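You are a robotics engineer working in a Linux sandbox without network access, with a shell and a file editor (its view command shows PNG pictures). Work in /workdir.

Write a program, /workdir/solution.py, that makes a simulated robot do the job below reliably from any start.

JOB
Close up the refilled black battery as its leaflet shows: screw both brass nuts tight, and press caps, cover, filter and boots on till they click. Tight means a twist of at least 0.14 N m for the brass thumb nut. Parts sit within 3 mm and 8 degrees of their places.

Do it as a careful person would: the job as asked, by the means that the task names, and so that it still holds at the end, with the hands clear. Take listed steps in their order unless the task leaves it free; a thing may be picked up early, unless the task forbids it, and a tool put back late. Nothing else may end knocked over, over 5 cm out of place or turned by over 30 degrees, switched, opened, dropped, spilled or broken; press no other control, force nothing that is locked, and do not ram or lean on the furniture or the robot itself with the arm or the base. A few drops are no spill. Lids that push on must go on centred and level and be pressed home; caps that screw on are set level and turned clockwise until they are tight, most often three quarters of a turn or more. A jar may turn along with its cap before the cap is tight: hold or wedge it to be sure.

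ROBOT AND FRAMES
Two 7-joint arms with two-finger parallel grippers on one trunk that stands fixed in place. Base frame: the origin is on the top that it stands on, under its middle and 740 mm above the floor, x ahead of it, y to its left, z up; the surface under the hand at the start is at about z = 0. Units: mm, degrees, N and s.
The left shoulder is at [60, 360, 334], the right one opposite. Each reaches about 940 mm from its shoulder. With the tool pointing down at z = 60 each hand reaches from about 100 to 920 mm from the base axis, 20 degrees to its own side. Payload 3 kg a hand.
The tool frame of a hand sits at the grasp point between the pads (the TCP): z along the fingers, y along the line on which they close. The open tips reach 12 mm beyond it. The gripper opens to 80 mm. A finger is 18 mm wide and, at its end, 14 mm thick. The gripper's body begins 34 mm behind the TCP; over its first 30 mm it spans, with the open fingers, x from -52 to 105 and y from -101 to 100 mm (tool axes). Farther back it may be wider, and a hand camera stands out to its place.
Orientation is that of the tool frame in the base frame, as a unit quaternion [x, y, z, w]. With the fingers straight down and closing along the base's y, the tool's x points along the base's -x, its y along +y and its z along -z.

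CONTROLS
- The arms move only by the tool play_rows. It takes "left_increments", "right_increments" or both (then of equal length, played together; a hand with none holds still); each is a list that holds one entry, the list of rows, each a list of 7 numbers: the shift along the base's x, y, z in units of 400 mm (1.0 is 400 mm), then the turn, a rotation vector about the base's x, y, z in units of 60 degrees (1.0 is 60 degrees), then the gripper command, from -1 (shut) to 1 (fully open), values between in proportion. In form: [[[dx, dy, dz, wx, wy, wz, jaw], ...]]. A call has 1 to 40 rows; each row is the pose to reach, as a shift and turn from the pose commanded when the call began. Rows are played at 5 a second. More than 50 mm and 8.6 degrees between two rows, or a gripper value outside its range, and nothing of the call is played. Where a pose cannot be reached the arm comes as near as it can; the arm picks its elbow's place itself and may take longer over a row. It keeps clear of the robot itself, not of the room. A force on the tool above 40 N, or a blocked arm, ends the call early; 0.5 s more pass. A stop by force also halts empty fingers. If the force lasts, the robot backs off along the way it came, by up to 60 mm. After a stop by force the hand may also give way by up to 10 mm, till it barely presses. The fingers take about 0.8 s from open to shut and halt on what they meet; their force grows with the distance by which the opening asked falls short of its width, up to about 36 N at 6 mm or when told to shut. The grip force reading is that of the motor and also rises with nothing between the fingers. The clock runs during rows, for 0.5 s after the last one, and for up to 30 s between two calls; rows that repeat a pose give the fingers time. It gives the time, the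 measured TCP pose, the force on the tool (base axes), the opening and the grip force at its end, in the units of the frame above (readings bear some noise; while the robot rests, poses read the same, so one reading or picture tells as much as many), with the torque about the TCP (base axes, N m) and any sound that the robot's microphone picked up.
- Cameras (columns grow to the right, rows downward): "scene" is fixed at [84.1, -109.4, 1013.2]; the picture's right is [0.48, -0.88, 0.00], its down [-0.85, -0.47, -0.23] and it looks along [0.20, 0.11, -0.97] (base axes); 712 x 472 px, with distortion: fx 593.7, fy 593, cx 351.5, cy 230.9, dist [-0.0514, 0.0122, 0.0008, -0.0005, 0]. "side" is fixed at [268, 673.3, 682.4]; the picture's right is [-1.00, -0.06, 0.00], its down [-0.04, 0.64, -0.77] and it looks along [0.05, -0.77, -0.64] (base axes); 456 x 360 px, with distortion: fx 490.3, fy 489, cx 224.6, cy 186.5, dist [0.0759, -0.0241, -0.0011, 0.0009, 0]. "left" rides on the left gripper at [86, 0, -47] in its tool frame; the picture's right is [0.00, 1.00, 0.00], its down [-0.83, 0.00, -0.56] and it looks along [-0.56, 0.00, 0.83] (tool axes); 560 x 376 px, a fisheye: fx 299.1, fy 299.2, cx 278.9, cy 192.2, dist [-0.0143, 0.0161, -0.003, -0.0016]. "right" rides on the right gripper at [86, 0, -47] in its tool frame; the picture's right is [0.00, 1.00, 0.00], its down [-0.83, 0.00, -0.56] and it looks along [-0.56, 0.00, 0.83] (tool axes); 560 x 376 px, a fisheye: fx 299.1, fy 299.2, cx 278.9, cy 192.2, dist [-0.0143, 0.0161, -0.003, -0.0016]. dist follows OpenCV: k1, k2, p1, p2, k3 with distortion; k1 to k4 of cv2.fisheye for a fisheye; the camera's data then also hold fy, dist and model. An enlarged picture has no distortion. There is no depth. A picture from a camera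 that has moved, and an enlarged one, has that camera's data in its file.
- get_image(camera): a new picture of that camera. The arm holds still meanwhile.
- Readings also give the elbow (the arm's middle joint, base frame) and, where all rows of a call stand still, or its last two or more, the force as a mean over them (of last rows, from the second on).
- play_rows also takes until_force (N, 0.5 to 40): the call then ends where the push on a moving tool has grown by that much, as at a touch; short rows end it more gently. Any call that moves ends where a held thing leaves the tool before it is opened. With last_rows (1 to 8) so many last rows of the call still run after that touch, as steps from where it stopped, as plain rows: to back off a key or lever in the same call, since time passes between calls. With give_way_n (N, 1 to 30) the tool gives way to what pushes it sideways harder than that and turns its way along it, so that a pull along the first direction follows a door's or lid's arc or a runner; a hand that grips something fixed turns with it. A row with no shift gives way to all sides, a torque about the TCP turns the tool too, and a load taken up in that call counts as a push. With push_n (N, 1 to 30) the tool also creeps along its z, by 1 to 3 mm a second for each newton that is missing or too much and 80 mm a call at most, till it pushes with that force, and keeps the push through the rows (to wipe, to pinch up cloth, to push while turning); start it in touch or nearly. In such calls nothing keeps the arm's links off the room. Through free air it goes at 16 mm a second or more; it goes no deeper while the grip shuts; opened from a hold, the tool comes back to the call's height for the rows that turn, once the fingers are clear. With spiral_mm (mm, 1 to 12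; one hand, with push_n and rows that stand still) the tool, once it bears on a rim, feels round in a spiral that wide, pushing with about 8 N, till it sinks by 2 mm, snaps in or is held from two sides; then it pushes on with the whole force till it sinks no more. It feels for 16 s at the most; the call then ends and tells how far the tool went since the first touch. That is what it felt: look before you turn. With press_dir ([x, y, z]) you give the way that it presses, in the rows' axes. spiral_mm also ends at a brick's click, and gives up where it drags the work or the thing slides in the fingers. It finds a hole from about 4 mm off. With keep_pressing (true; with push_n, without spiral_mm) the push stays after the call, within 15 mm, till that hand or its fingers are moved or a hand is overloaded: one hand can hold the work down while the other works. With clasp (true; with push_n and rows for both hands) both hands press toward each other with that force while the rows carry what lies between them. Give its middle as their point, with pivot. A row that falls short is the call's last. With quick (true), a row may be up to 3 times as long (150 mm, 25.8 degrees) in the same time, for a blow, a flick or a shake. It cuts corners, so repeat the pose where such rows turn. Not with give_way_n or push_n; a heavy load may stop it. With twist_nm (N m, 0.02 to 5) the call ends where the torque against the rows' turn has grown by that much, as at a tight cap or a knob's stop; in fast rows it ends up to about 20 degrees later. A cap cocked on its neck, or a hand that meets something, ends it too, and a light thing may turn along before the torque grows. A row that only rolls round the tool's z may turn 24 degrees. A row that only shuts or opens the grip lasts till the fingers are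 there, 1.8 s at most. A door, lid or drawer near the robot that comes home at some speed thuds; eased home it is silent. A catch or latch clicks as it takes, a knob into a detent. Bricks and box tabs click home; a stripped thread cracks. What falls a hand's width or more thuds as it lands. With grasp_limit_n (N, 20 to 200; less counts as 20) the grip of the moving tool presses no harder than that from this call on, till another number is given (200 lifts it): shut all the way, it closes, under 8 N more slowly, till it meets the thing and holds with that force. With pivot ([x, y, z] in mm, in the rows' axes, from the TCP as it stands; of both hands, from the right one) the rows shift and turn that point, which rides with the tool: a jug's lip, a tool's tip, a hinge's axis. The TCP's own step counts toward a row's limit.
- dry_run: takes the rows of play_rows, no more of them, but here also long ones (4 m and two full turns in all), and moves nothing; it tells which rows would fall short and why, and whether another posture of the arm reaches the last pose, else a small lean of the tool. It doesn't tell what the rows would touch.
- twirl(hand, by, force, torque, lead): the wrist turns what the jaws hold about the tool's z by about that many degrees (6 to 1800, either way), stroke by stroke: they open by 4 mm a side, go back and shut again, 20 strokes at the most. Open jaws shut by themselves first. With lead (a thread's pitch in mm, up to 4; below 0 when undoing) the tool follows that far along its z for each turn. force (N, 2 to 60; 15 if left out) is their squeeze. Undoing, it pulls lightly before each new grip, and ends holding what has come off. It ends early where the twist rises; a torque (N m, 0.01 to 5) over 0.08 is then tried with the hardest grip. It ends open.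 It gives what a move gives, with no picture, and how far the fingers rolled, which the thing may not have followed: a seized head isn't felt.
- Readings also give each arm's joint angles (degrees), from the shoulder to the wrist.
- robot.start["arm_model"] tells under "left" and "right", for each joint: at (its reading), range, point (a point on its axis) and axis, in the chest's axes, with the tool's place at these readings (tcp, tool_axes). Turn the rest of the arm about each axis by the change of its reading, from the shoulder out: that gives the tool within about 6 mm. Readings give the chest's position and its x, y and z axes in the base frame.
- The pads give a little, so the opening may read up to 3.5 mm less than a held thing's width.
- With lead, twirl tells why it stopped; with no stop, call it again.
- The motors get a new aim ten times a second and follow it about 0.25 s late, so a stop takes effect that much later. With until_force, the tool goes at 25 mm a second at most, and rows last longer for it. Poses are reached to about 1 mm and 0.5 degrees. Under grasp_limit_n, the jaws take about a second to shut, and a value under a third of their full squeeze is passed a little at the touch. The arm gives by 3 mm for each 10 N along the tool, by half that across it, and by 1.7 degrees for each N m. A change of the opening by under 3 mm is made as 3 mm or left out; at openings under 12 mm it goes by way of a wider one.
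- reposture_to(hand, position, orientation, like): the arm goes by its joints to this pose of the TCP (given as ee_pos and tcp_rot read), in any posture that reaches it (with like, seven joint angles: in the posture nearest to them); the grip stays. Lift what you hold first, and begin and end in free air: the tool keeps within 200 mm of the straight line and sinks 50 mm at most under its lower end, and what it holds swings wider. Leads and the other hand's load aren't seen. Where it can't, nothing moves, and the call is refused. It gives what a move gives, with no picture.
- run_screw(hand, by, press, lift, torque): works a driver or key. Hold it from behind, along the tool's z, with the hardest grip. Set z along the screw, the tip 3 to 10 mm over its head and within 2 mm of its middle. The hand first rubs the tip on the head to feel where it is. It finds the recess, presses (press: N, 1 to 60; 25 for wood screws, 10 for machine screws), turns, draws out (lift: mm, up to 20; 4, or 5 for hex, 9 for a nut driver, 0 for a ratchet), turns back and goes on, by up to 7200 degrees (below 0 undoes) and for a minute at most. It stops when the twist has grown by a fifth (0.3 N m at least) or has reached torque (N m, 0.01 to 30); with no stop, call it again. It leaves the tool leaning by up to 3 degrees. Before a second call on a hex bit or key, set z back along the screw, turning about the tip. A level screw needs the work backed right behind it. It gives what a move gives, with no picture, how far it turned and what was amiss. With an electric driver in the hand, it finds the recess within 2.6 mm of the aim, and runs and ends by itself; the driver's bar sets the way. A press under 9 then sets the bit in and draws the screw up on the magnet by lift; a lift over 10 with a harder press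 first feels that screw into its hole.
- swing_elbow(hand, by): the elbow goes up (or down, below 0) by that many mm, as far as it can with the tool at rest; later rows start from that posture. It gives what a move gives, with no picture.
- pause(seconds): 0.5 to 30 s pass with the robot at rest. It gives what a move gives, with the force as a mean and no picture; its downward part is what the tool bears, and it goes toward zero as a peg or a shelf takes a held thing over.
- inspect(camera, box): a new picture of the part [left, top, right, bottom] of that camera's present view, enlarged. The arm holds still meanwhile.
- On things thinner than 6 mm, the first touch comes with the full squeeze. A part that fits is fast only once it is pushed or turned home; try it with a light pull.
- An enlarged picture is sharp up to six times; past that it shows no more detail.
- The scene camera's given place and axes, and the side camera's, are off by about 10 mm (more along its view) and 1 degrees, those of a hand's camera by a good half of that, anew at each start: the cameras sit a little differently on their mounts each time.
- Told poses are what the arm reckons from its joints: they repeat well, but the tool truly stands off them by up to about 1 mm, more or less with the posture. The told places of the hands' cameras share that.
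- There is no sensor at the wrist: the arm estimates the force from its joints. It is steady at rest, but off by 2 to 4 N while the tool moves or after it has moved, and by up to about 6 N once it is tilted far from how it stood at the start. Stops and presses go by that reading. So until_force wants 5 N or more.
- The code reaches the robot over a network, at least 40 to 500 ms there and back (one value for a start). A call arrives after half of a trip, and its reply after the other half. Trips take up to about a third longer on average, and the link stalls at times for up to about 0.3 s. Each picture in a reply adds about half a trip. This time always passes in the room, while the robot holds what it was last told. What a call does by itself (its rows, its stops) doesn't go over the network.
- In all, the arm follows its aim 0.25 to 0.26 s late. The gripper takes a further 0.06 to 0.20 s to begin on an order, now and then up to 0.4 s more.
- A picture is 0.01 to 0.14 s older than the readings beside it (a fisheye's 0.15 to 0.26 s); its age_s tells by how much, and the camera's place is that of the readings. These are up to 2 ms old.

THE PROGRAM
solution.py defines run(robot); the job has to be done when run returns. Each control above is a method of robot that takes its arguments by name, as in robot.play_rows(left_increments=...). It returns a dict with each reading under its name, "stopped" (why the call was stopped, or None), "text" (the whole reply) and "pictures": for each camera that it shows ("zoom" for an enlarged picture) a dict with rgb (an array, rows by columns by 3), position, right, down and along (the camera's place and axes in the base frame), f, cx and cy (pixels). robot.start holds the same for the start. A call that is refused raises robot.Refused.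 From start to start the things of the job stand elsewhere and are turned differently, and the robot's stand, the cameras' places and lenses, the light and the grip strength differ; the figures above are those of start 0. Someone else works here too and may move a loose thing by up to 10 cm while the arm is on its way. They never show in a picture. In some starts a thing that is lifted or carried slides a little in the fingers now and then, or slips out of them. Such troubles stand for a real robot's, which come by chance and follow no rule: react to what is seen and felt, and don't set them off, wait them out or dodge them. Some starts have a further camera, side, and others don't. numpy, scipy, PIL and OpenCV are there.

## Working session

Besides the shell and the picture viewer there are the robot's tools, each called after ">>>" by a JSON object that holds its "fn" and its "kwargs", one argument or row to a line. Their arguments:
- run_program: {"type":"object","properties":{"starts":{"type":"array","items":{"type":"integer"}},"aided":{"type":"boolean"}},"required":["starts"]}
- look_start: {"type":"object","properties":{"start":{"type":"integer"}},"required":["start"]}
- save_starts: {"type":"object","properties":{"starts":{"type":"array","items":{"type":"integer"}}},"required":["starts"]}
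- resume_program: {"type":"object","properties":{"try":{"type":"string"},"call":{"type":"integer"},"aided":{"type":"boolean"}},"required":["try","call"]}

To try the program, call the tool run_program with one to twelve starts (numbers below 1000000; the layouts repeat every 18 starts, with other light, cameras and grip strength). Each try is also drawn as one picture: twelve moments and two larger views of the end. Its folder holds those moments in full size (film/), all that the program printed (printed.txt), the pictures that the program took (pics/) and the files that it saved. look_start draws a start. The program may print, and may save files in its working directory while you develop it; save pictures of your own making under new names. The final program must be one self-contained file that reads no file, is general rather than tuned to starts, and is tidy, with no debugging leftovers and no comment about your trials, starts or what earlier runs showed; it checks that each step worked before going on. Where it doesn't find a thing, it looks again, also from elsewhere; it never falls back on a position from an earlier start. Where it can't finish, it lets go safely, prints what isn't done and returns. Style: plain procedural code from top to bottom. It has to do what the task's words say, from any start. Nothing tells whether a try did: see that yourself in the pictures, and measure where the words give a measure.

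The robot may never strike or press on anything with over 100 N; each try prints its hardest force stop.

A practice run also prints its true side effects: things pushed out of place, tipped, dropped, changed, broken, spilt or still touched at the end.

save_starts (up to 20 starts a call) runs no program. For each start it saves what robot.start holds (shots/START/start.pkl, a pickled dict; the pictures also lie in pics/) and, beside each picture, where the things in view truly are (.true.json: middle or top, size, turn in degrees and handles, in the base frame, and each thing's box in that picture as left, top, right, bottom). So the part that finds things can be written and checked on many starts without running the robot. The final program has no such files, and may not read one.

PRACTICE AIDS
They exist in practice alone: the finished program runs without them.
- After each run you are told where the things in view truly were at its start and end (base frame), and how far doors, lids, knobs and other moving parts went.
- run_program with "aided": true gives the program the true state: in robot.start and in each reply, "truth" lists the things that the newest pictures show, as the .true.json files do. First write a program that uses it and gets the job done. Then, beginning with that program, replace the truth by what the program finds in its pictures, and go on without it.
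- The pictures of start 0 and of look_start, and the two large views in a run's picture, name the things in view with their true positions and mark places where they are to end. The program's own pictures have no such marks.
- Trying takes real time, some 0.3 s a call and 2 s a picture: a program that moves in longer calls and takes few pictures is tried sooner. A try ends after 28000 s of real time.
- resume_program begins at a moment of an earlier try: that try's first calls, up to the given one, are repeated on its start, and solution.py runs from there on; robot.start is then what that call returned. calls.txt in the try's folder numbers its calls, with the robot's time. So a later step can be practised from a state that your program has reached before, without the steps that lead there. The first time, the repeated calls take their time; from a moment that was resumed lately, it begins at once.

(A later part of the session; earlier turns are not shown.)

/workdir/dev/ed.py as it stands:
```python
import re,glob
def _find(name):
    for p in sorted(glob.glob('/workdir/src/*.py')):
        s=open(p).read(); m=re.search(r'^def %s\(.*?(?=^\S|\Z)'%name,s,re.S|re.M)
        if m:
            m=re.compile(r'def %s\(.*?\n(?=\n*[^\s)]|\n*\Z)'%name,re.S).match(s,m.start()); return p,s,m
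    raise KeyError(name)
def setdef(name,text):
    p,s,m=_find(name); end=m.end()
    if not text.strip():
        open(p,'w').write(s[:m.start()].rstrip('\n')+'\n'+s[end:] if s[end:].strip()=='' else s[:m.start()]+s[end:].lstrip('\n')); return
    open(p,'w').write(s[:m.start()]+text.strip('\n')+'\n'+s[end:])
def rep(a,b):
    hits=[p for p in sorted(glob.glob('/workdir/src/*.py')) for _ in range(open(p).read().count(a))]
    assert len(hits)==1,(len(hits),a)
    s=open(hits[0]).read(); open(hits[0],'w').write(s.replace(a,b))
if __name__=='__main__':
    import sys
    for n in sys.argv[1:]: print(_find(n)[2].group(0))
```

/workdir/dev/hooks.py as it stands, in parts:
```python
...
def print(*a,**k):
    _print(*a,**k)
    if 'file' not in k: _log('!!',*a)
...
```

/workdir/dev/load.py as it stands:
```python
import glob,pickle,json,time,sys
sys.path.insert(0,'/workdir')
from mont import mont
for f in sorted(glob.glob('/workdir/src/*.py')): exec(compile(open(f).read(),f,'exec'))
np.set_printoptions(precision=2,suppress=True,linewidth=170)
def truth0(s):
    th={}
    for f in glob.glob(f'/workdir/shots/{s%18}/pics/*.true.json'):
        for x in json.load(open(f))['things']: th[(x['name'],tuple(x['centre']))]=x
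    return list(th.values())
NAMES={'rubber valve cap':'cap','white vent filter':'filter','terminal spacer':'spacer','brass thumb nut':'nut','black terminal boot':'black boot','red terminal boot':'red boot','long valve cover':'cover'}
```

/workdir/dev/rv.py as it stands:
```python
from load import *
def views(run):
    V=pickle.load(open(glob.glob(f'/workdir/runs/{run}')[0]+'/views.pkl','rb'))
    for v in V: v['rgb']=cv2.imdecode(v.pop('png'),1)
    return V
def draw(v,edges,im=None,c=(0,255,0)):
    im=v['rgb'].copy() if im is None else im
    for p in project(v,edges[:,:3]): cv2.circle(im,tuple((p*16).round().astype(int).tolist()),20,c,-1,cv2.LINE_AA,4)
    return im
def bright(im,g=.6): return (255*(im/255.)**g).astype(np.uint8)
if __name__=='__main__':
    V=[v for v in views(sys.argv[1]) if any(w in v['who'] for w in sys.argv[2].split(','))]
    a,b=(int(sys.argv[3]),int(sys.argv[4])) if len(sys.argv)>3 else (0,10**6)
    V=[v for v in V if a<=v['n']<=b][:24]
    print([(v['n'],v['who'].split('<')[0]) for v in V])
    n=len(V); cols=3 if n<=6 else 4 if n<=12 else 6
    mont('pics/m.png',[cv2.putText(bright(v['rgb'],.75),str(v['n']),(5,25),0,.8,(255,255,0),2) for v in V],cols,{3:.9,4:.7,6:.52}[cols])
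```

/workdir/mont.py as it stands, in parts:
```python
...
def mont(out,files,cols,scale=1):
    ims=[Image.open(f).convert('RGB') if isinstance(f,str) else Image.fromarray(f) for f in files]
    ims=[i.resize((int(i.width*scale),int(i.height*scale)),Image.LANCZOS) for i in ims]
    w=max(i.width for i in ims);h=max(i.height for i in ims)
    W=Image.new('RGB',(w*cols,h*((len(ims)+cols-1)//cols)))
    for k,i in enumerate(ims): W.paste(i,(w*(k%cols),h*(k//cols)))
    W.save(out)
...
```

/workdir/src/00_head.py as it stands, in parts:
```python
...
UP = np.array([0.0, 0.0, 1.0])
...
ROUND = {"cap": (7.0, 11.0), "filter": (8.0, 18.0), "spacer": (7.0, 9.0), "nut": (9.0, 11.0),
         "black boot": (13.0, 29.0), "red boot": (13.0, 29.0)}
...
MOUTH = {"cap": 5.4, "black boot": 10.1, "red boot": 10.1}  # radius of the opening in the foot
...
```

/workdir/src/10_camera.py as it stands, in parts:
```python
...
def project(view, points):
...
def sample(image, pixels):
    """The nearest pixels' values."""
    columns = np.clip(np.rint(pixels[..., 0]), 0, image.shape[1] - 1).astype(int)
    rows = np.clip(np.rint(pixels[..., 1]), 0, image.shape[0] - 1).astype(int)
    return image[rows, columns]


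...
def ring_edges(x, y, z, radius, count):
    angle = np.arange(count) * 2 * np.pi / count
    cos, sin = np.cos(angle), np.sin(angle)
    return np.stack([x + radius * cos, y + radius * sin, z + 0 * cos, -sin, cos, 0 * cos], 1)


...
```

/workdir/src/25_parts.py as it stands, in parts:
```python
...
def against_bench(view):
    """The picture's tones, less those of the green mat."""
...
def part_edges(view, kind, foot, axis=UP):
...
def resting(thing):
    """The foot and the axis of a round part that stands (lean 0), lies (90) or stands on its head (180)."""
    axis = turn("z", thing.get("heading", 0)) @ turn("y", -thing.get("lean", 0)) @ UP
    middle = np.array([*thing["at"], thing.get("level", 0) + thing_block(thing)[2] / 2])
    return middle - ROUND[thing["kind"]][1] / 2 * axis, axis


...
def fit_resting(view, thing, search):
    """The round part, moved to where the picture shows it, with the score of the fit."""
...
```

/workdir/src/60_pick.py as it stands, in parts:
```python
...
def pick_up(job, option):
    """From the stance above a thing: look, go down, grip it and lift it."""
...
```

```bash
cd /workdir; grep -n -E "STEP|!!|sight|chose" runs/024_start26/trace.txt | cut -c1-110 | sed -n 91,112p; sed -n '374,392p' runs/024_start26/trace.txt | cut -c1-200;  sed -n '262,275p' runs/024_start26/trace.txt | cut -c1-200; sed -n '153,159p;316,320p' runs/024_start26/trace.txt | cut -c1-200
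```

```text
379:  chose (4.4, 'right', [21.0, 139.0, 98.0, 239.0, -20.0], [42, 24, 51, 124, -9, 58, -140])
403:== STEP cap True 5
409:  chose (0.3, 'left', [327.0, 275.0, 393.0, -11.0, 34.0], [6, -27, 8, 135, 4, 106, 1])
412:  chose (0.3, 'left', [322.0, 293.0, 393.0, -9.0, 34.0], [5, -29, 7, 136, 4, 106, 0])
415:  chose (0.3, 'left', [483.0, 296.0, 393.0, -5.0, 34.0], [2, -1, 6, 108, 1, 106, 3])
417:  chose (3.0, 'left', [239.0, 225.0, 366.0, -30.0, 50.0], [15, -26, 16, 140, 6, 115, -3])
420:  chose (0.4, 'left', [317.0, 79.0, 393.0, -30.0, 34.0], [18, -10, 24, 118, 10, 105, 10])
422:  chose (0.2, 'left', [320.0, 536.0, 393.0, 22.0, 34.0], [-15, -21, -13, 129, -8, 106, -4])
424:  chose (0.4, 'left', [480.0, 85.0, 393.0, -21.0, 34.0], [16, 13, 16, 91, 4, 109, 13])
427:  chose (0.5, 'left', [139.0, 68.0, 393.0, -47.0, 34.0], [32, -28, 29, 132, 18, 107, 7])
430:  chose (0.2, 'left', [482.0, 530.0, 393.0, 14.0, 34.0], [-10, 4, -11, 102, -3, 107, -7])
432:  chose (2.8, 'left', [141.0, 550.0, 393.0, 44.0, 34.0], [-29, -46, -22, 145, -15, 113, 2])
434:  chose (1.7, 'left', [323.0, -99.0, 393.0, 1.0, 34.0], [24, 8, 28, 102, 24, 93, 51])
439:  chose (0.4, 'right', [480.0, -85.0, 393.0, 21.0, 34.0], [14, 13, 19, 91, 3, 110, 13])
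443:  chose (0.5, 'right', [139.0, -68.0, 393.0, 47.0, 34.0], [30, -29, 31, 132, 18, 108, 6])
444:!! cap: no cap is to be seen
449:  chose (0.3, 'left', [327.0, 275.0, 393.0, -11.0, 34.0], [6, -27, 8, 135, 5, 106, 1])
453:  chose (0.3, 'left', [322.0, 293.0, 393.0, -9.0, 34.0], [5, -29, 7, 136, 4, 106, 0])
456:  chose (0.3, 'left', [483.0, 296.0, 393.0, -5.0, 34.0], [2, 0, 6, 108, 1, 107, 3])
458:  chose (3.0, 'left', [239.0, 225.0, 366.0, -30.0, 50.0], [15, -26, 17, 140, 5, 115, -3])
461:  chose (0.4, 'left', [317.0, 79.0, 393.0, -30.0, 34.0], [18, -11, 24, 118, 10, 105, 9])
463:  chose (0.2, 'left', [320.0, 536.0, 393.0, 22.0, 34.0], [-15, -21, -13, 130, -8, 106, -4])
440 716.0 lower<pick_up  r [279.5, 192.0, 25.3] F [-1.2, 0.6, -1.0] Tz -0.01 w 22.5 0.1  
441 717.6 lower<pick_up  r [279.1, 192.1, 16.3] F [-2.0, 0.7, -1.0] Tz -0.01 w 22.5 0.0  
442 718.9 pick_up<fetch  r [279.1, 192.2, 16.3] F [-2.0, 0.7, -1.0] Tz 0.01 w 10.8 6.4  
443 720.5 pick_up<fetch  r [278.6, 191.6, 56.4] F [-0.5, -0.4, -1.6] Tz 0.02 w 10.8 7.3  
445 726.0 go_over_seat<bring_in  r [20.2, 139.2, 157.4] F [-0.4, -0.4, -1.2] Tz 0.07 w 10.8 7.5  
  chose (4.4, 'right', [21.0, 139.0, 98.0, 239.0, -20.0], [42, 24, 51, 124, -9, 58, -140])
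  battery [ 55.62 159.87   0.15 239.08] 0.83 199
447 727.8 bring_in<set_on  r [21.6, 140.0, 157.2] F [-0.5, 0.2, -0.4] Tz -0.14 w 10.8 7.4  
448 730.4 bring_in<set_on  r [21.7, 139.9, 120.2] F [-0.6, -0.7, 0.0] Tz 0.18 w 10.8 7.7  
   measure_hold<bring_in [-0.1 -0.  -0.4] 0.95
   measure_hold<bring_in [-0.1 -0.  -0.4] 0.95
   measure_hold<bring_in [-0.1 -0.  -0.4] 0.91
450 732.7 bring_in<set_on  r [21.5, 140.3, 106.3] F [-0.3, -0.6, 0.6] Tz -0.03 w 14.0 5.6  
451 734.9 bring_in<set_on  r [21.7, 140.1, 99.6] F [-0.3, -1.2, 0.4] Tz -0.05 w 14.0 5.7  
452 736.1 bring_in<set_on  r [21.7, 140.1, 99.7] F [-0.4, -1.2, 0.4] Tz -0.01 w 14.0 5.4  
453 737.4 let_go<set_on  r [21.7, 140.1, 99.6] F [-1.0, -1.2, 0.6] Tz 0.01 w 23.0 0.0  
455 738.7 press_on_top  r [22.0, 140.0, 130.0] F [-0.6, -0.3, -1.2] Tz -0.24 w 23.0 0.0  
456 740.1 press_on_top  r [21.9, 140.0, 129.9] F [-0.5, -0.4, -1.2] Tz -0.23 w 0.0 22.1  
457 742.5 press_on_top  r [19.7, 135.9, 110.8] F [-1.1, 0.6, 0.9] Tz -0.09 w 0.0 21.0  
311 475.6 pick_up<fetch  r [263.7, 87.9, 86.6] F [-0.4, 1.6, 2.4] Tz -0.13 w 23.0 0.1  
  sight cap [262.5  88.1] 0.93
313 479.5 lower<pick_up  r [262.1, 88.4, 26.1] F [-2.0, -0.1, 0.8] Tz 0.02 w 23.0 0.1  
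314 481.3 lower<pick_up  r [261.4, 88.0, 16.9] F [-0.5, 0.1, 1.7] Tz -0.18 w 23.0 0.2  
315 482.6 pick_up<fetch  r [261.2, 88.0, 16.9] F [-1.3, 0.2, 1.5] Tz -0.15 w 12.9 2.0  
316 484.2 pick_up<fetch  r [261.5, 88.4, 56.3] F [-1.3, 1.0, 0.1] Tz 0.0 w 12.9 2.4  
317   dry r  row 6, 7, 8, 9, 10, 11, 12, 13, 14, 15, 16, 17, 18, 19, 20 (row 6: joint 3 at its end (1 is at the shoulder); short by 8.0 mm and 7.0 degrees; another posture of the arm r
318   dry r  row 6, 7, 8, 9, 10, 11, 12, 13, 14, 15, 16, 17, 18, 19, 20 (row 6: joint 3 at its end (1 is at the shoulder); short by 5.0 mm and 4.0 degrees; another posture of the arm r
319   dry r  row 6, 7, 8, 9, 10, 11, 12, 13, 14, 15, 16, 17, 18, 19, 20 (row 6: joint 3 at its end (1 is at the shoulder); short by 11.0 mm and 10.0 degrees; no clear posture reaches t
320   dry r  row 6, 7, 8, 9, 10, 11, 12, 13, 14, 15, 16, 17, 18, 19, 20 (row 6: joint 3 at its end (1 is at the shoulder); short by 13.0 mm and 13.0 degrees; no clear posture reaches t
322 491.3 take_posture<limber  r [440.1, -400.1, 400.3] F [-0.7, -0.2, -0.6] Tz -0.16 w 12.9 1.9  
323 492.1 take_posture<limber reposture_to r [440.2, -400.1, 400.2] F [-0.7, -0.2, -0.6] Tz -0.15 w 12.9 2.4  
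325 498.9 go_over_seat<bring_in  r [314.6, 11.2, 248.6] F [0.2, -1.1, 0.5] Tz -0.06 w 12.0 0.1  heard: thud
!! cap: the cap slipped out of the fingers
  sight cap [218.9 341.1] 0.95
180 255.1 lower<pick_up  r [220.0, 340.5, 25.5] F [0.4, 0.2, -0.2] Tz -0.03 w 23.0 0.1  
181 256.8 lower<pick_up  r [220.0, 339.8, 17.3] F [-0.6, -0.4, -0.8] Tz 0.03 w 23.0 0.1  
182 258.0 pick_up<move_part  r [219.9, 339.7, 16.5] F [-0.9, -0.6, -0.1] Tz -0.02 w 12.9 2.1  
183 259.6 pick_up<move_part  r [220.1, 340.2, 57.4] F [-0.8, 0.6, -1.3] Tz -0.07 w 12.9 2.4  
185 263.9 put_down<move_part  r [251.3, 207.0, 51.9] F [-1.2, 0.1, -0.3] Tz 0.08 w 12.0 0.0  stopped in row 13 (right hand): the held thing left the tool; the commanded pose is now the measured one
!! cap: the cap slipped out of the fingers
  sight cap [165.6 442.5] 0.7
368 571.8 pick_up<move_part  l [170.0, 443.3, 18.7] F [1.4, 1.2, 3.1] Tz -0.09 w 13.1 2.1  
369 573.4 pick_up<move_part  l [169.3, 442.9, 58.0] F [2.1, 0.7, 1.4] Tz -0.23 w 13.1 2.0  
371 580.2 put_down<move_part  l [338.7, 278.3, 53.6] F [0.7, 2.7, 1.9] Tz -0.16 w 12.2 0.0  
!! cap: the cap slipped out of the fingers
```

```bash
cd /workdir; cat > dev/g1.py <<'E'
import re,glob,sys,collections
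R=collections.defaultdict(lambda:[0,0]); S=[]
for f in sorted(sum((glob.glob(f'/workdir/runs/{r}_*/trace.txt') for r in sys.argv[1:]),[])):
    L=open(f).read().split('\n'); tilt=kind=None; cur=None
    for l in L:
        m=re.match(r"  chose \(.*?\[(.*?)\]",l)
        if m: tilt=float(m.group(1).split(',')[4])
        m=re.match(r"  sight (\D+) \[",l)
        if m: kind=m.group(1)
        m=re.match(r"\d+ (\S+) pick_up.* w (\S+) (\S+)",l)
        if m and float(m.group(3))>.8 and (cur is None or float(m.group(1))-cur[0]>6):
            cur=(float(m.group(1)),kind,tilt,float(m.group(2)),float(m.group(3)))
            key=(kind,round(cur[3]),'F<3' if cur[4]<3 else 'F<5' if cur[4]<5 else 'F<12' if cur[4]<12 else 'hard'); R[key][0]+=1
        if 'slipped' in l: R[key][1]+=1; S.append((f.split('/')[3],cur))
for k in sorted(R): print(k,R[k])
for s in S: print(s)
E
python3 dev/g1.py 019 020 021 024
```

```text
('black boot', 22, 'F<3') [4, 0]
('black boot', 22, 'F<5') [2, 0]
('black boot', 23, 'F<3') [6, 0]
('black boot', 23, 'F<5') [1, 0]
('black boot', 24, 'F<3') [2, 0]
('black boot', 24, 'F<5') [1, 0]
('cap', 11, 'F<12') [2, 0]
('cap', 12, 'F<12') [16, 0]
('cap', 12, 'F<3') [17, 0]
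('cap', 12, 'F<5') [20, 1]
('cap', 13, 'F<3') [70, 4]
('cap', 13, 'F<5') [27, 2]
('cover', 43, 'hard') [19, 1]
('cover', 44, 'hard') [1, 0]
('filter', 14, 'hard') [4, 0]
('filter', 15, 'hard') [13, 0]
('nut', 16, 'hard') [1, 0]
('nut', 17, 'hard') [36, 2]
('red boot', 17, 'hard') [1, 0]
('red boot', 22, 'F<3') [1, 0]
('red boot', 22, 'F<5') [3, 0]
('red boot', 23, 'F<3') [3, 0]
('red boot', 23, 'F<5') [1, 0]
('red boot', 24, 'F<3') [4, 0]
('spacer', 12, 'hard') [21, 0]
('spacer', 13, 'hard') [12, 0]
('spacer', 17, 'hard') [1, 0]
('021_start19', (114.4, 'cap', 0.0, 13.0, 1.8))
('021_start20', (379.0, 'cap', 0.0, 12.7, 3.1))
('021_start31', (484.6, 'cap', 0.0, 12.8, 3.1))
('021_start33', (747.7, 'nut', 0.0, 17.0, 32.1))
('021_start35', (1208.4, 'nut', 0.0, 16.8, 38.3))
('024_start21', (101.2, 'cap', 0.0, 12.5, 3.0))
('024_start26', (258.0, 'cap', -26.0, 12.9, 2.1))
('024_start26', (482.6, 'cap', -20.0, 12.9, 2.0))
('024_start26', (571.8, 'cap', 54.0, 13.1, 2.1))
('024_start44', (533.7, 'cover', 20.0, 43.4, 35.5))
```

```bash
cd /workdir; cat > dev/g2.py <<'E'
import re,glob,sys
for f in sorted(sum((glob.glob(f'/workdir/runs/{r}_*/trace.txt') for r in sys.argv[1:]),[])):
    out=[];cur=[]
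    for l in open(f):
        m=re.match(r"\s+measure_hold\S* \[(.*?)\] (\S+)",l)
        if m: v=[float(x) for x in m.group(1).split()]; cur.append((float(m.group(2))-.03*abs(v[2]),v[2]))
        elif cur: out.append('%g'%max(cur)[1]); cur=[]
        if 'slipped' in l: out.append('SLIP')
    print(f.split('/')[3],' '.join(out))
E
python3 dev/g2.py 021 024; python3 dev/rv.py 024_start26 sight,examine 170 400
```

```text
021_start18 -0.2 0.1 -0.4 -0.5 -0.5 -0.7 0.4 0.2 -0.3 -0.4 -0.6 0.2 -0.2 -0.2
021_start19 SLIP -0.1 0.1 0.1 0.3 0.2 0.1 0.5 0.4 0.3 0.5 0.2
021_start20 -0.1 0.2 0.1 -6.8 -4 SLIP 0 -0.1
021_start21 -0.7 -0.3 0.1 0.2 -0 -0.1 0.1 0.3 0.6 0
021_start23 -0.4 -0.6 -0.5 0.4 -0.3 -0.4 -0.1 -0.1 -0.1 0.2 -0.3 -0.2 -0.1 -0
021_start25 -0.4 -0.5 -0.3 -0.2 0.2 1.3 -0.6 -0.1 -0.4 -0.2 1.8 0.1 0.3 2
021_start26 
021_start29 -0.4 -0.2 -0.3 0.1 -0.4 0.2 0.1 -0.7 0 -0.5 0.2 0.1 -0.1 0.2 0.5
021_start31 0 0 0.1 -0.5 0.1 SLIP
021_start33 -0.5 -0.4 -0.2 -0.5 -0.5 -0.4 0.1 -0.3 -0.3 -0.2 SLIP -0.2 -0.6 -0.1 -0.2
021_start34 -0.2 -0.1 -0.2 0.2 -0.2 0.1 0.1 -0.6 0.2 -0.1 0
021_start35 0.1 -0.4 0 0.6 0.2 -0.1 0 1.1 1.6 2 0.1 SLIP -0.1 0.1 0.1
024_start19 -0.7 -0.5 -0.3 0.1 0.3 0.4 0.7 0.2 0.5 0.6 0.3 0.1 0.1 -0.5 -0.2
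024_start20 -0 -1.6 -0.1 0 0.3 2.1 0.2 0.4 0.1 0.2 0.1 0.2 0.1 -0.1
024_start21 SLIP -0.1 0.2 0.2 0.5 -0.5 0 -0.1 0.5 0.4 0.1 -0 -0.1 -0.3 0.6
024_start26 -1.7 -0.7 -0.2 SLIP -0.6 SLIP SLIP -0.4
024_start31 0.1 0.2 0.5 0.1 -0.1 -0.6 -0
024_start34 -0.1 0.1 -0 -0.3 -0.3 -0.3 0.1 0.3 -0.4 -0.3 -0.2 -0.6 0.2 0.2
024_start44 -0.5 -0.6 -0.8 -0.3 -0.4 SLIP -0.4 -0.1 0.2 -0.9 -0.1 -0.2 0.3 -0.3 -0.3
[(179, 'sight'), (193, 'examine'), (198, 'sight'), (207, 'examine'), (211, 'sight'), (214, 'sight'), (219, 'sight_battery'), (245, 'examine'), (269, 'sight'), (272, 'sight'), (279, 'sight'), (285, 'sight'), (288, 'sight'), (304, 'examine'), (312, 'sight'), (341, 'sight'), (364, 'sight'), (367, 'sight'), (379, 'examine'), (385, 'sight'), (388, 'sight')]
```

View /workdir/pics/m.png

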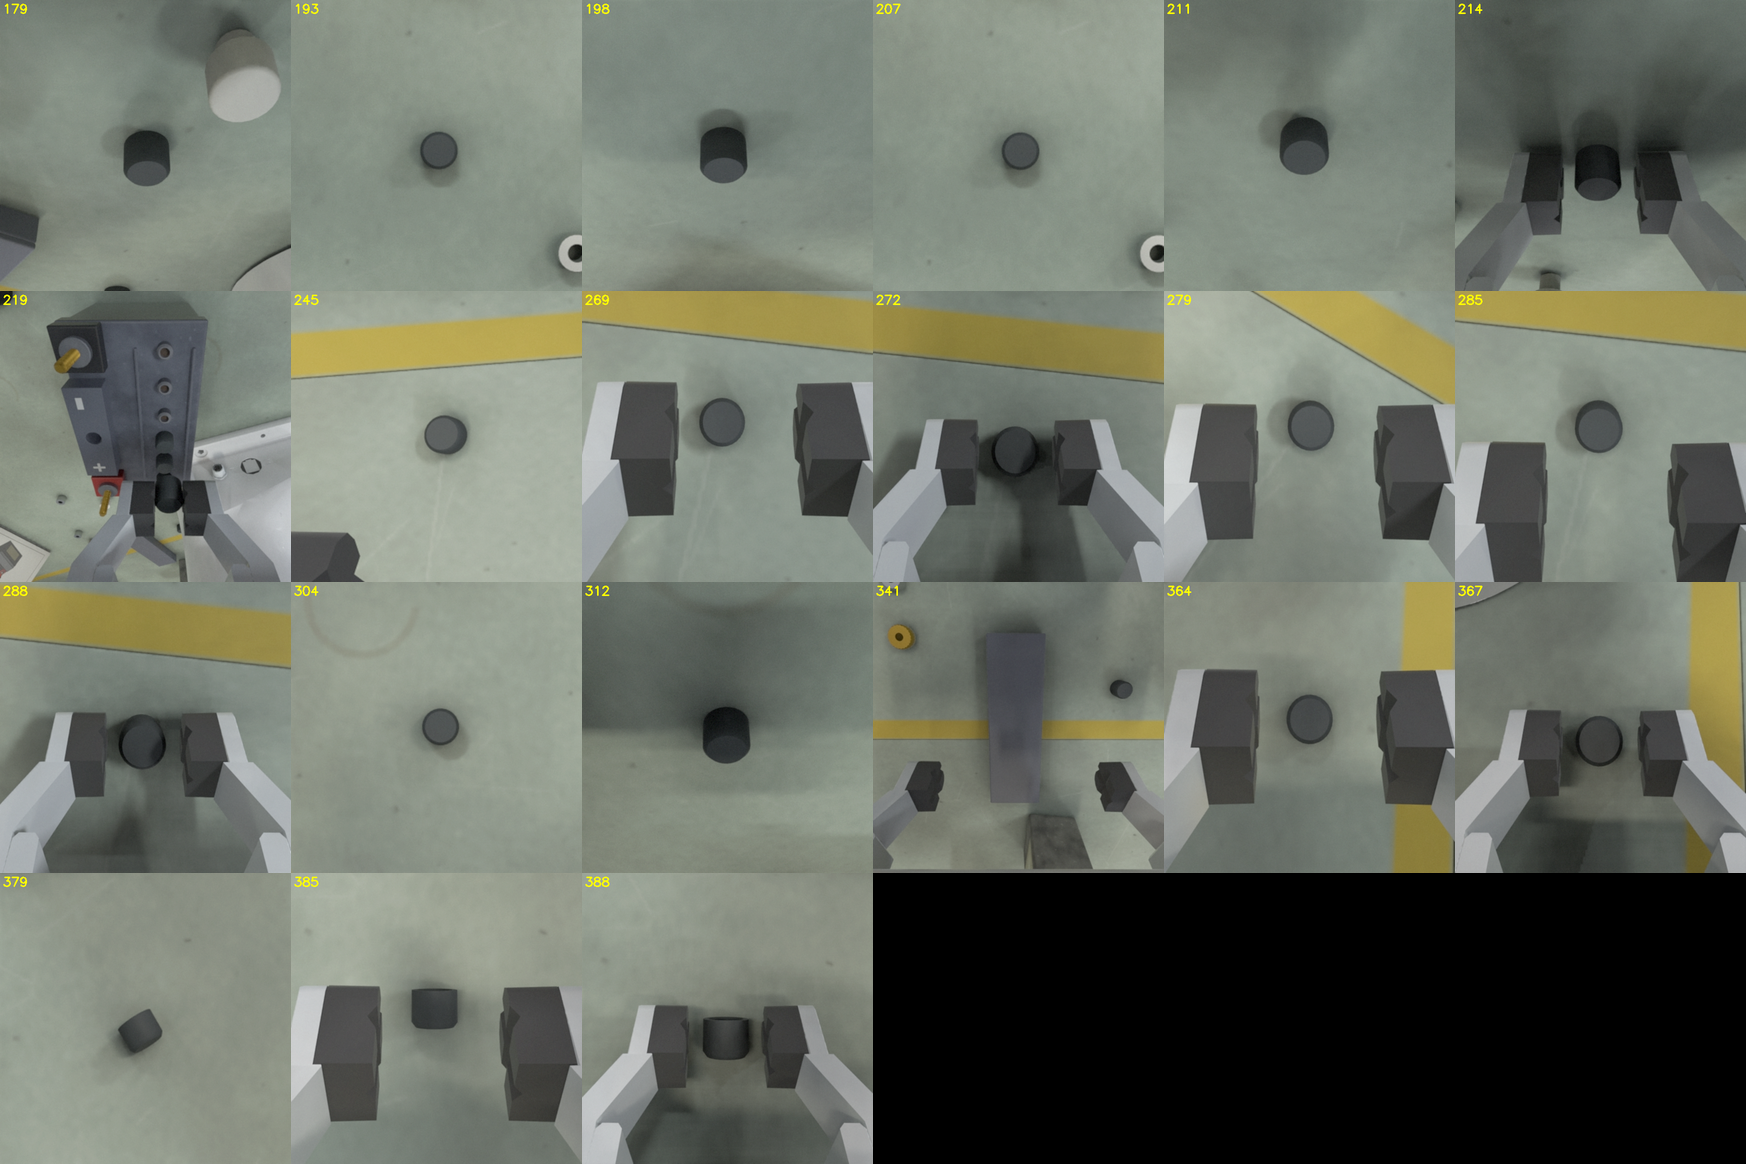

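```bash
cd /workdir; sed -e "s/key=(kind,round(cur\[3\]).*'hard');/key=(kind,tilt);/" dev/g1.py > /tmp/g.py; python3 /tmp/g.py 019 020 021 022 023 024 | grep "^('cap"; cat dev/t2.py; cd dev; python3 t2.py 2>&1 | tail -40
```

```text
('cap', -26.0) [8, 1]
('cap', -20.0) [6, 1]
('cap', -18.0) [4, 0]
('cap', -10.0) [1, 0]
('cap', 0.0) [123, 4]
('cap', 20.0) [1, 0]
('cap', 30.0) [4, 0]
('cap', 40.0) [1, 0]
('cap', 48.0) [1, 0]
('cap', 54.0) [3, 1]
from rv import *
import time
NAMES={'rubber valve cap':'cap','white vent filter':'filter','terminal spacer':'spacer','brass thumb nut':'nut','black terminal boot':'black boot','red terminal boot':'red boot'}
for r in sys.argv[1:]:
  for v in views(r):
    if 'examine' not in v['who']: continue
    h,w=v['rgb'].shape[:2]
    T=min((t for t in v['truth'] if t['name'] in NAMES),key=lambda t:np.linalg.norm(project(v,t['centre'])-[w/2,h/2]))
    k=NAMES[T['name']]; t0=time.time(); out=[]
    for lean in (0,90,180):
        f=best_pose(v,[{'kind':k,'at':np.array(T['centre'][:2])+2,'lean':lean,'heading':hh} for hh in (range(0,360,10) if lean==90 else [0])],np.zeros(3))
        n=len(part_edges(v,k,*resting(f))); out.append((round(f['score'],2),round(n*(2*f['score']-1))))
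    print(v['n'],k,T.get('tilt'),out,'OK' if abs(90*np.argmax([o[1] for o in out])-T.get('tilt',0))<30 else 'BAD',round(time.time()-t0,1))
```

```bash
cd /workdir/dev; cat > t10.py <<'E'
from rv import *
import collections
NAMES={'rubber valve cap':'cap','white vent filter':'filter','terminal spacer':'spacer','brass thumb nut':'nut','black terminal boot':'black boot','red terminal boot':'red boot'}
D=[]; C=collections.Counter()
for r in sorted(glob.glob('/workdir/runs/0[12]*/views.pkl')):
  if int(r.split('/')[3][:3])<19: continue
  for v in pickle.load(open(r,'rb')):
    w0=v['who'].split('<')[0]
    if w0 not in('examine','sight') or not v.get('truth'): continue
    v['rgb']=cv2.imdecode(v['png'],1)
    h,w=v['rgb'].shape[:2]
    T=min((t for t in v['truth'] if t['name'] in NAMES),key=lambda t:np.linalg.norm(project(v,t['centre'])-[w/2,h/2]),default=None)
    if T is None or np.linalg.norm(project(v,T['centre'])-[w/2,h/2])>40 or T['centre'][2]>20: continue
    key=(NAMES[T['name']],90*round(T.get('tilt',0)/90),w0); C[key]+=1
    if C[key]<40 or '024_start26' in r: D.append((r.split('/')[3],{k:x for k,x in v.items() if k!='rgb'},T,key))
pickle.dump(D,open('/tmp/ends.pkl','wb'))
for k in sorted(C): print(k,C[k])
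ims=[]
for r,v,T,key in D:
    if key[1]==180:
        im=cv2.imdecode(v['png'],1); h,w=im.shape[:2]; ims.append(bright(im[h//4:-h//4,w//4:-w//4],.6))
mont('/workdir/pics/m.png',ims[:18],6,.8)
E
python3 t10.py
```

```text
('black boot', 0, 'examine') 6
('black boot', 0, 'sight') 20
('cap', 0, 'examine') 48
('cap', 0, 'sight') 164
('cap', 90, 'examine') 4
('cap', 90, 'sight') 3
('filter', 0, 'examine') 11
('filter', 0, 'sight') 24
('nut', 0, 'examine') 15
('nut', 0, 'sight') 38
('red boot', 0, 'examine') 3
('red boot', 0, 'sight') 16
('spacer', 0, 'examine') 6
('spacer', 0, 'sight') 33Traceback (most recent call last):
  File "/workdir/dev/t10.py", line 22, in <module>
    mont('/workdir/pics/m.png',ims[:18],6,.8)
    ~~~~^^^^^^^^^^^^^^^^^^^^^^^^^^^^^^^^^^^^^
  File "/workdir/mont.py", line 6, in mont
    w=max(i.width for i in ims);h=max(i.height for i in ims)
ValueError: max() iterable argument is empty
```

View /workdir/pics/m.png

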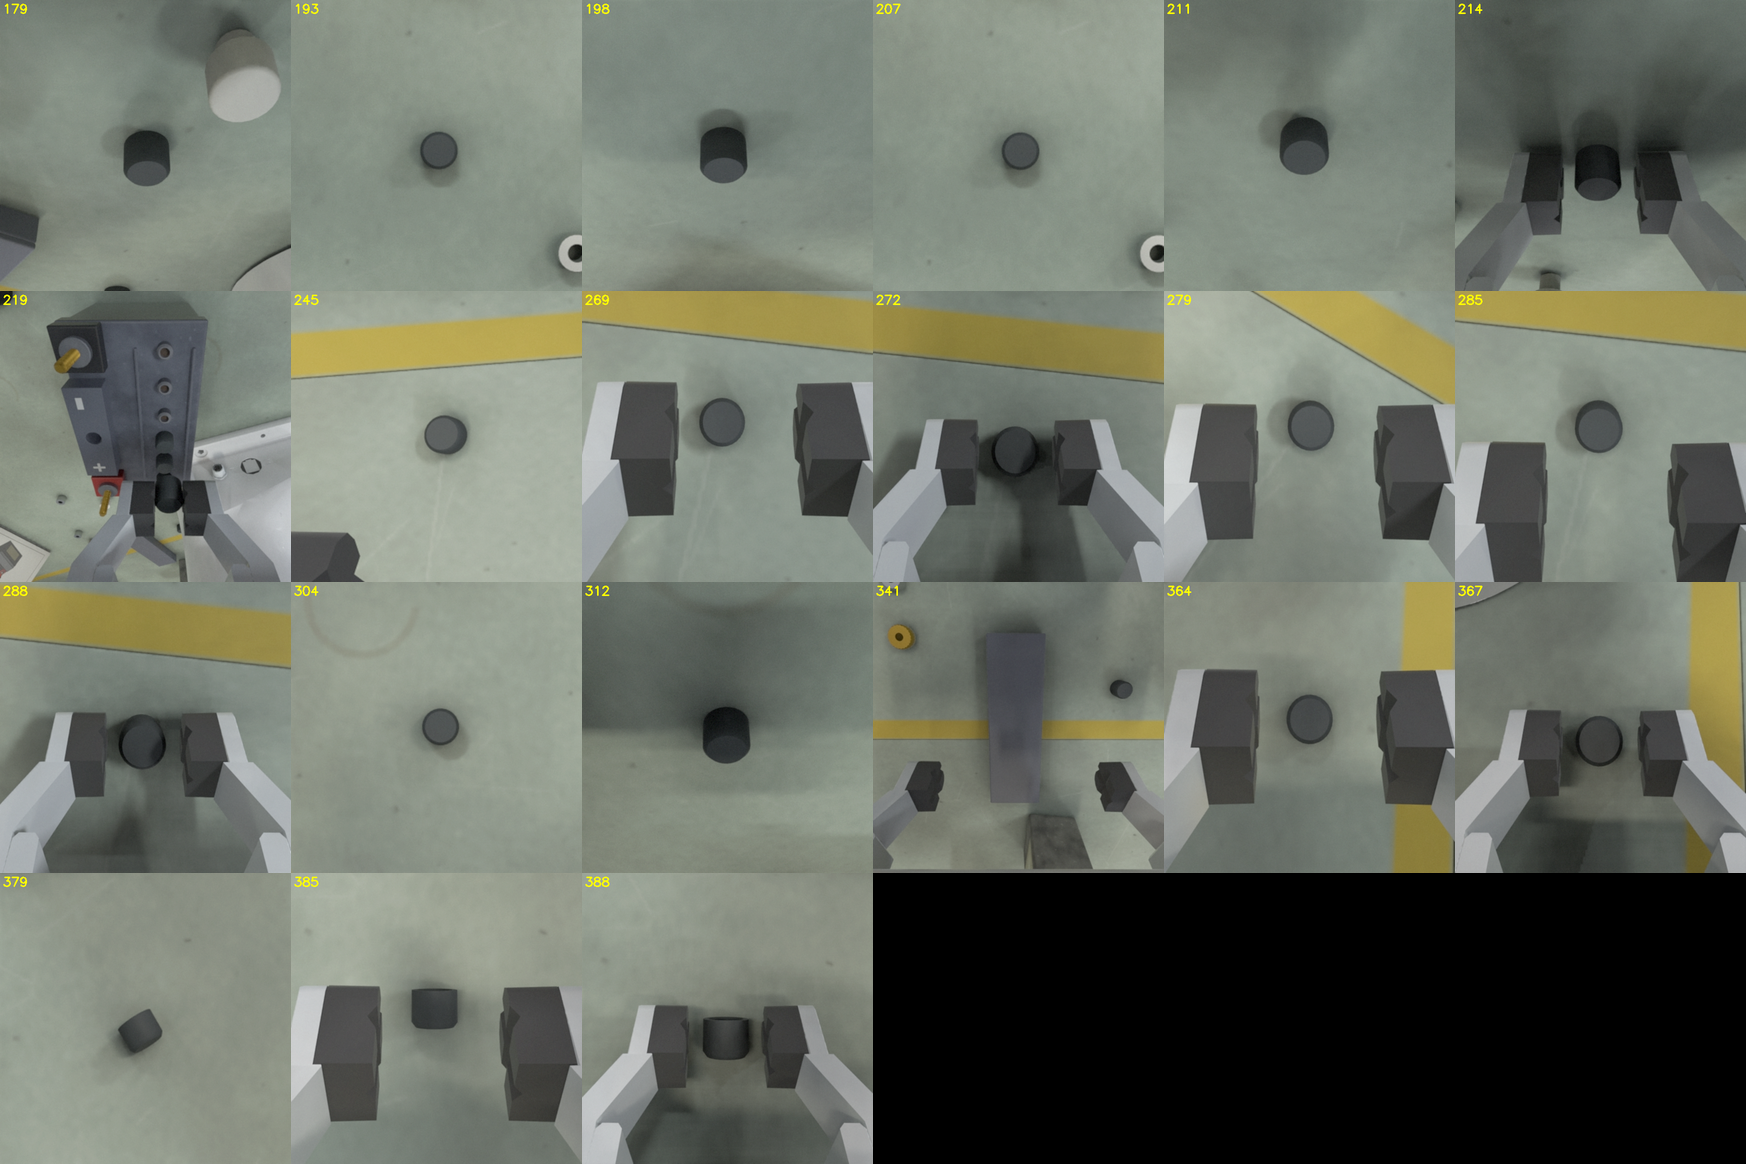

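```bash
cd /workdir/dev; sed -i 's/<19: continue/<14: continue/; s/C\[key\]<40/C[key]<60/' t10.py; python3 t10.py 2>&1 | grep -v ", 0, "; ls ../runs | cut -c1-3 | uniq -c | tail -14 | tr '\n' ' '; cat x5.py x4.py
```

```text
('black boot', 90, 'examine') 2
('black boot', 90, 'sight') 2
('black boot', 180, 'examine') 1
('black boot', 180, 'sight') 1
('cap', 90, 'examine') 11
('cap', 90, 'sight') 8
('cap', 180, 'examine') 3
('cap', 180, 'sight') 8
('red boot', 90, 'examine') 1
('red boot', 90, 'sight') 1
('red boot', 180, 'examine') 1
('red boot', 180, 'sight') 1
('spacer', 90, 'examine') 1
('spacer', 90, 'sight') 1
      4 012       3 013       1 014       1 015      12 016       3 017       3 018       1 019       1 020      12 021       3 022       1 023       7 024       1 025 NAMES={'rubber valve cap':'cap','white vent filter':'filter','terminal spacer':'spacer','brass thumb nut':'nut','black terminal boot':'black boot','red terminal boot':'red boot'}
def run(robot):
    job=new_job(robot); get_bearings(job)
    for kind in ROUND:
        things=loose(job,kind); seq=[]
        try:
            for k in range(4):
                opts=[]
                for t in things:
                    if t.get('lean',0)==0: t['lean']=180
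                    opts+=[o for o in grip_options(t,padded_maps(height_map(job,[t])),HANDS,TILTS if k else [min(TILTS)])]
                if k==0 and kind=='filter' or seq and seq[-1]<30 and kind=='filter': opts=[(o[0],o[1],[o[2][0],raised(o[2][1],5)],o[3]) for o in opts]
                ch=go_first_reachable(job,opts)
                if not ch: print(kind,'no option'); break
                pick_up(job,ch); spot=put_down(job); job['round']+=1
                look_down(job,spot+np.random.uniform(-60,60,2),420); hand=list(job['out'])[0]
                T=min((t for t in job['robot'].truth if NAMES.get(t['name'])==kind),key=lambda t:apart(t['centre'],spot))
                at=np.array(T['centre'][:2]); seq.append(T['tilt'])
                def examine(): return look_at(job,hand,[*at,8],45)
                view=examine(); lean=int(round(T['tilt']/90)*90)
                fits=[fit_resting(view,{'kind':kind,'at':at,'lean':lean,'heading':job['tipped']+d,'round':job['round']},3.0) for d in ((0,-20,20,-40,40,-60,60) if lean==90 else (0,))]
                t=max(fits,key=lambda f:f['score']); _log('  tumbled',kind,T['tilt'],'off',round(apart(at,spot)),'dh',round(wrap(t['heading']-job['tipped'])),round(t['score'],2))
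                job['things']=[o for o in job['things'] if apart(o['at'],at)>16]+[t]; things=[t]
        except (Setback,robot.Refused) as e:
            print(kind,e)
            try: recover(job)
            except Setback as e: print(e)
        print(kind,seq)
def run(robot):
    job=new_job(robot)
    for h in HANDS: rise(job,h,400)
    for hand in HANDS:
        take_turn(job,hand); limber(job,hand)
        for jaw in (80,27):
            set_jaw(job,hand,jaw)
            for tilt in (35,50):
                out=[]
                for heading in (30,45,60,75,90,105):
                    best=None
                    for y in range(-244,-200,2):
                        at=(80,y,16); st=np.array([*at,wrist_heading(hand,at,heading),tilt])
                        rows=rows_for(job,hand,route(hand,stance_of(job,hand),raised(st,20),np.zeros(MAP_CELLS,np.float32),load_points(None))+[st])
                        t=command(job,'dry_run',**{hand+'_increments':[rows]})['text']
                        if 'no clear posture' not in t: best=(y,'#' if 'every row' in t else 'o'); break
                    out.append(best)
                print(hand,jaw,tilt,out)
```

View /workdir/pics/m.png

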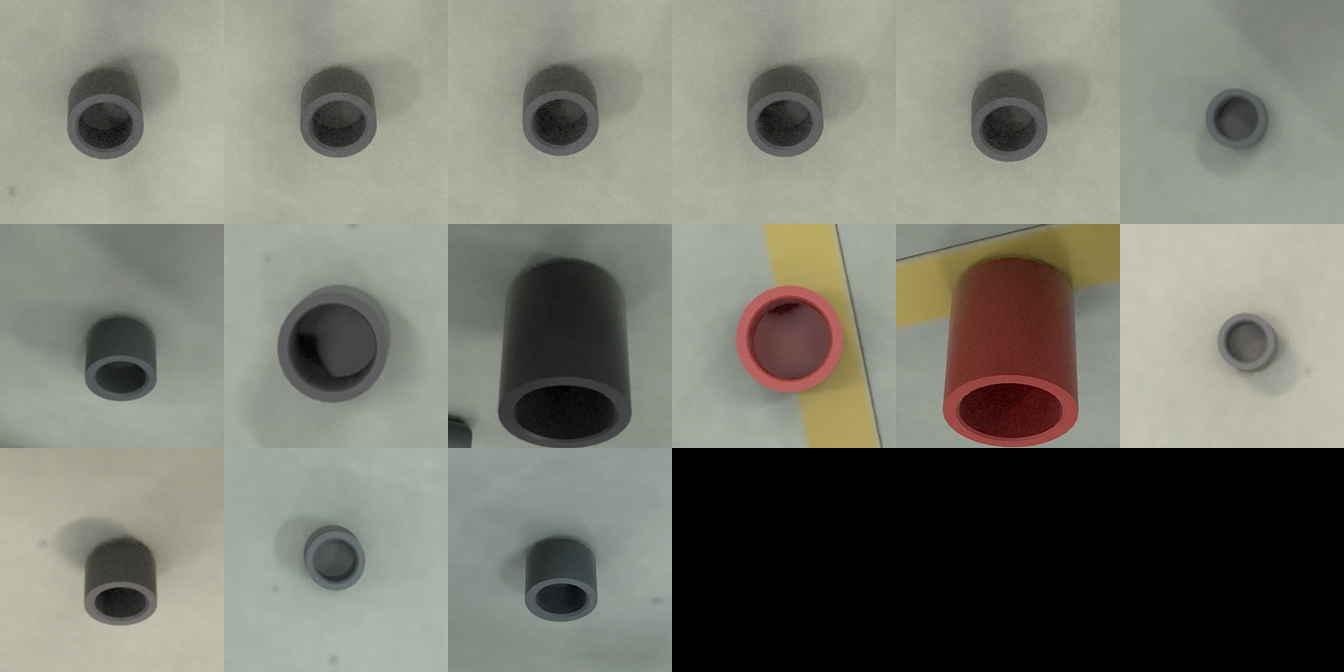

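```bash
cd /workdir/dev; python3 - <<'E'
from ed import *
setdef('best_pose','''
def hollowness(view, thing):
    """From -1 to 1: whether the upper end of a standing cap or boot shows a bright rim round a darker mouth."""
    (radius, height), mouth = ROUND[thing["kind"]], MOUTH[thing["kind"]]
    rim, within = (sample(against_bench(view)[..., 0], project(view, ring_edges(*thing["at"], height, distance, 24)[:, :3]))
                   for distance in ((radius + mouth) / 2, 0.85 * mouth))
    return np.clip((np.median(rim - within) - 0.1) / 0.1, -1, 1)


def best_pose(view, poses, expected):
    """Of several ways in which a part may rest, the one with most edges found and fewest missed."""
    def evidence(fit):
        foot, axis = resting(fit)
        hollow = hollowness(view, fit) if fit["kind"] in MOUTH else 0
        return (len(part_edges(view, fit["kind"], foot, axis)) * (2 * fit["score"] - 1)
                + 3 * axis @ expected - 60 * max(0, hollow * axis[2]))

    return max((fit_resting(view, pose, 8.0) for pose in poses), key=evidence)
''')
E
cat > t11.py <<'E'
from rv import *
import collections
from multiprocessing import Pool
D=pickle.load(open('/tmp/ends.pkl','rb'))
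def f(d):
    r,v,T,key=d; v['rgb']=cv2.imdecode(v['png'],1); k=key[0]; at=np.array(T['centre'][:2])+1.5
    leans=(0,90,180) if key[2]=='examine' else (0,180)
    if key[1] not in leans or k=='spacer': return None
    b=best_pose(v,[{'kind':k,'at':at,'lean':l,'heading':hh} for l in leans for hh in (range(0,360,10) if l==90 else [0])],UP)
    raw=None
    if k in MOUTH:
        (radius, height), mouth = ROUND[k], MOUTH[k]
        rim, within = (sample(against_bench(v)[..., 0], project(v, ring_edges(*b["at"], height, d, 24)[:, :3])) for d in ((radius + mouth) / 2, 0.85 * mouth))
        raw=float(np.median(rim-within))
    return key,b['lean'],raw,r,v['n']
R=collections.defaultdict(list)
for x in Pool(4).map(f,D):
    if x: R[x[0]].append(x[1:])
for k in sorted(R):
    raw=[x[1] for x in R[k] if x[1] is not None]
    print(k,len(R[k]),raw and np.round([min(raw),max(raw)],2),[x for x in R[k] if x[0]!=k[1]])
E
nproc; time python3 t11.py
```

```text
2
('black boot', 0, 'examine') 7 [-0.23 -0.13] []
('black boot', 0, 'sight') 25 [-0.14  0.55] [(180, 0.5457892417907715, '021_start21', 473)]
('black boot', 90, 'examine') 2 [-0.04 -0.04] []
('black boot', 180, 'examine') 1 [0.97 0.97] []
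('black boot', 180, 'sight') 1 [0.97 0.97] []
('cap', 0, 'examine') 49 [-0.3  -0.19] []
('cap', 0, 'sight') 74 [-0.48  0.59] [(180, 0.22393810749053955, '016_start21', 65), (180, 0.21017992496490479, '016_start21', 119), (180, 0.5931439399719238, '016_start22', 195)]
('cap', 90, 'examine') 11 [-0.12 -0.06] []
('cap', 180, 'examine') 3 [0.72 0.84] []
('cap', 180, 'sight') 8 [0.82 1.02] []
('filter', 0, 'examine') 11 [] [(90, None, '024_start31', 364), (90, None, '024_start31', 377), (90, None, '024_start31', 390)]
('filter', 0, 'sight') 35 [] []
('nut', 0, 'examine') 15 [] []
('nut', 0, 'sight') 46 [] []
('red boot', 0, 'examine') 3 [-0.2  -0.14] []
('red boot', 0, 'sight') 20 [-0.11  0.13] []
('red boot', 90, 'examine') 1 [-0.08 -0.08] []
('red boot', 180, 'examine') 1 [0.77 0.77] []
('red boot', 180, 'sight') 1 [1.14 1.14] []
real	2m41.617s
user	4m51.334s
sys	0m11.132s
```

```bash
cd /workdir/dev; python3 - <<'E'
from ed import *
rep('''(np.median(rim - within) - 0.1) / 0.1''','''(np.median(rim - within) - 0.4) / 0.2''')
E
cat > t12.py <<'E'
from rv import *
D=pickle.load(open('/tmp/ends.pkl','rb')); ims=[]
for r,v,T,key in D:
  if (r,v['n']) in [('021_start21', 473),('016_start21', 65),('016_start21', 119),('016_start22', 195),('024_start31', 364),('024_start31', 377)]:
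    v['rgb']=cv2.imdecode(v['png'],1); k=key[0]; at=np.array(T['centre'][:2])+1.5
    im=bright(v['rgb'],.7); out=[]
    for l,c in zip((0,180,90) if k=='filter' else (0,180),((0,255,0),(255,0,0),(0,0,255))):
        b=best_pose(v,[{'kind':k,'at':at,'lean':l,'heading':hh} for hh in (range(0,360,10) if l==90 else [0])],UP)
        e=part_edges(v,k,*resting(b)); out.append((l,round(b['score'],2),len(e),(b['at']-at+1.5).round(1)))
        if l!=180 or k!='filter': draw(v,e,im,c)
    print(r,out); h,w=im.shape[:2]; ims.append(im[h//4:-h//4,w//4:-w//4])
mont('/workdir/pics/m.png',ims,6,1.1)
E
python3 t12.py
```

```text
016_start21 [(0, np.float64(0.86), 44, array([ 0.4, -0.5])), (180, np.float64(0.49), 68, array([ 0.4, -0.3]))]
016_start21 [(0, np.float64(0.93), 44, array([0.9, 0.2])), (180, np.float64(0.53), 68, array([0.6, 0.2]))]
016_start22 [(0, np.float64(1.0), 44, array([ 0.1, -2.3])), (180, np.float64(0.57), 44, array([ 0.1, -2.1]))]
021_start21 [(0, np.float64(0.86), 44, array([ 0.3, -1.1])), (180, np.float64(0.4), 68, array([-0.3, -2.6]))]
024_start31 [(0, np.float64(0.5), 56, array([-0.6, -2.8])), (180, np.float64(0.55), 88, array([ 0.9, -5.3])), (90, np.float64(0.59), 44, array([ 1.8, -6.4]))]
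024_start31 [(0, np.float64(0.55), 56, array([-0. , -2.3])), (180, np.float64(0.55), 88, array([ 1.5, -4.8])), (90, np.float64(0.61), 44, array([ 2., -6.]))]
```

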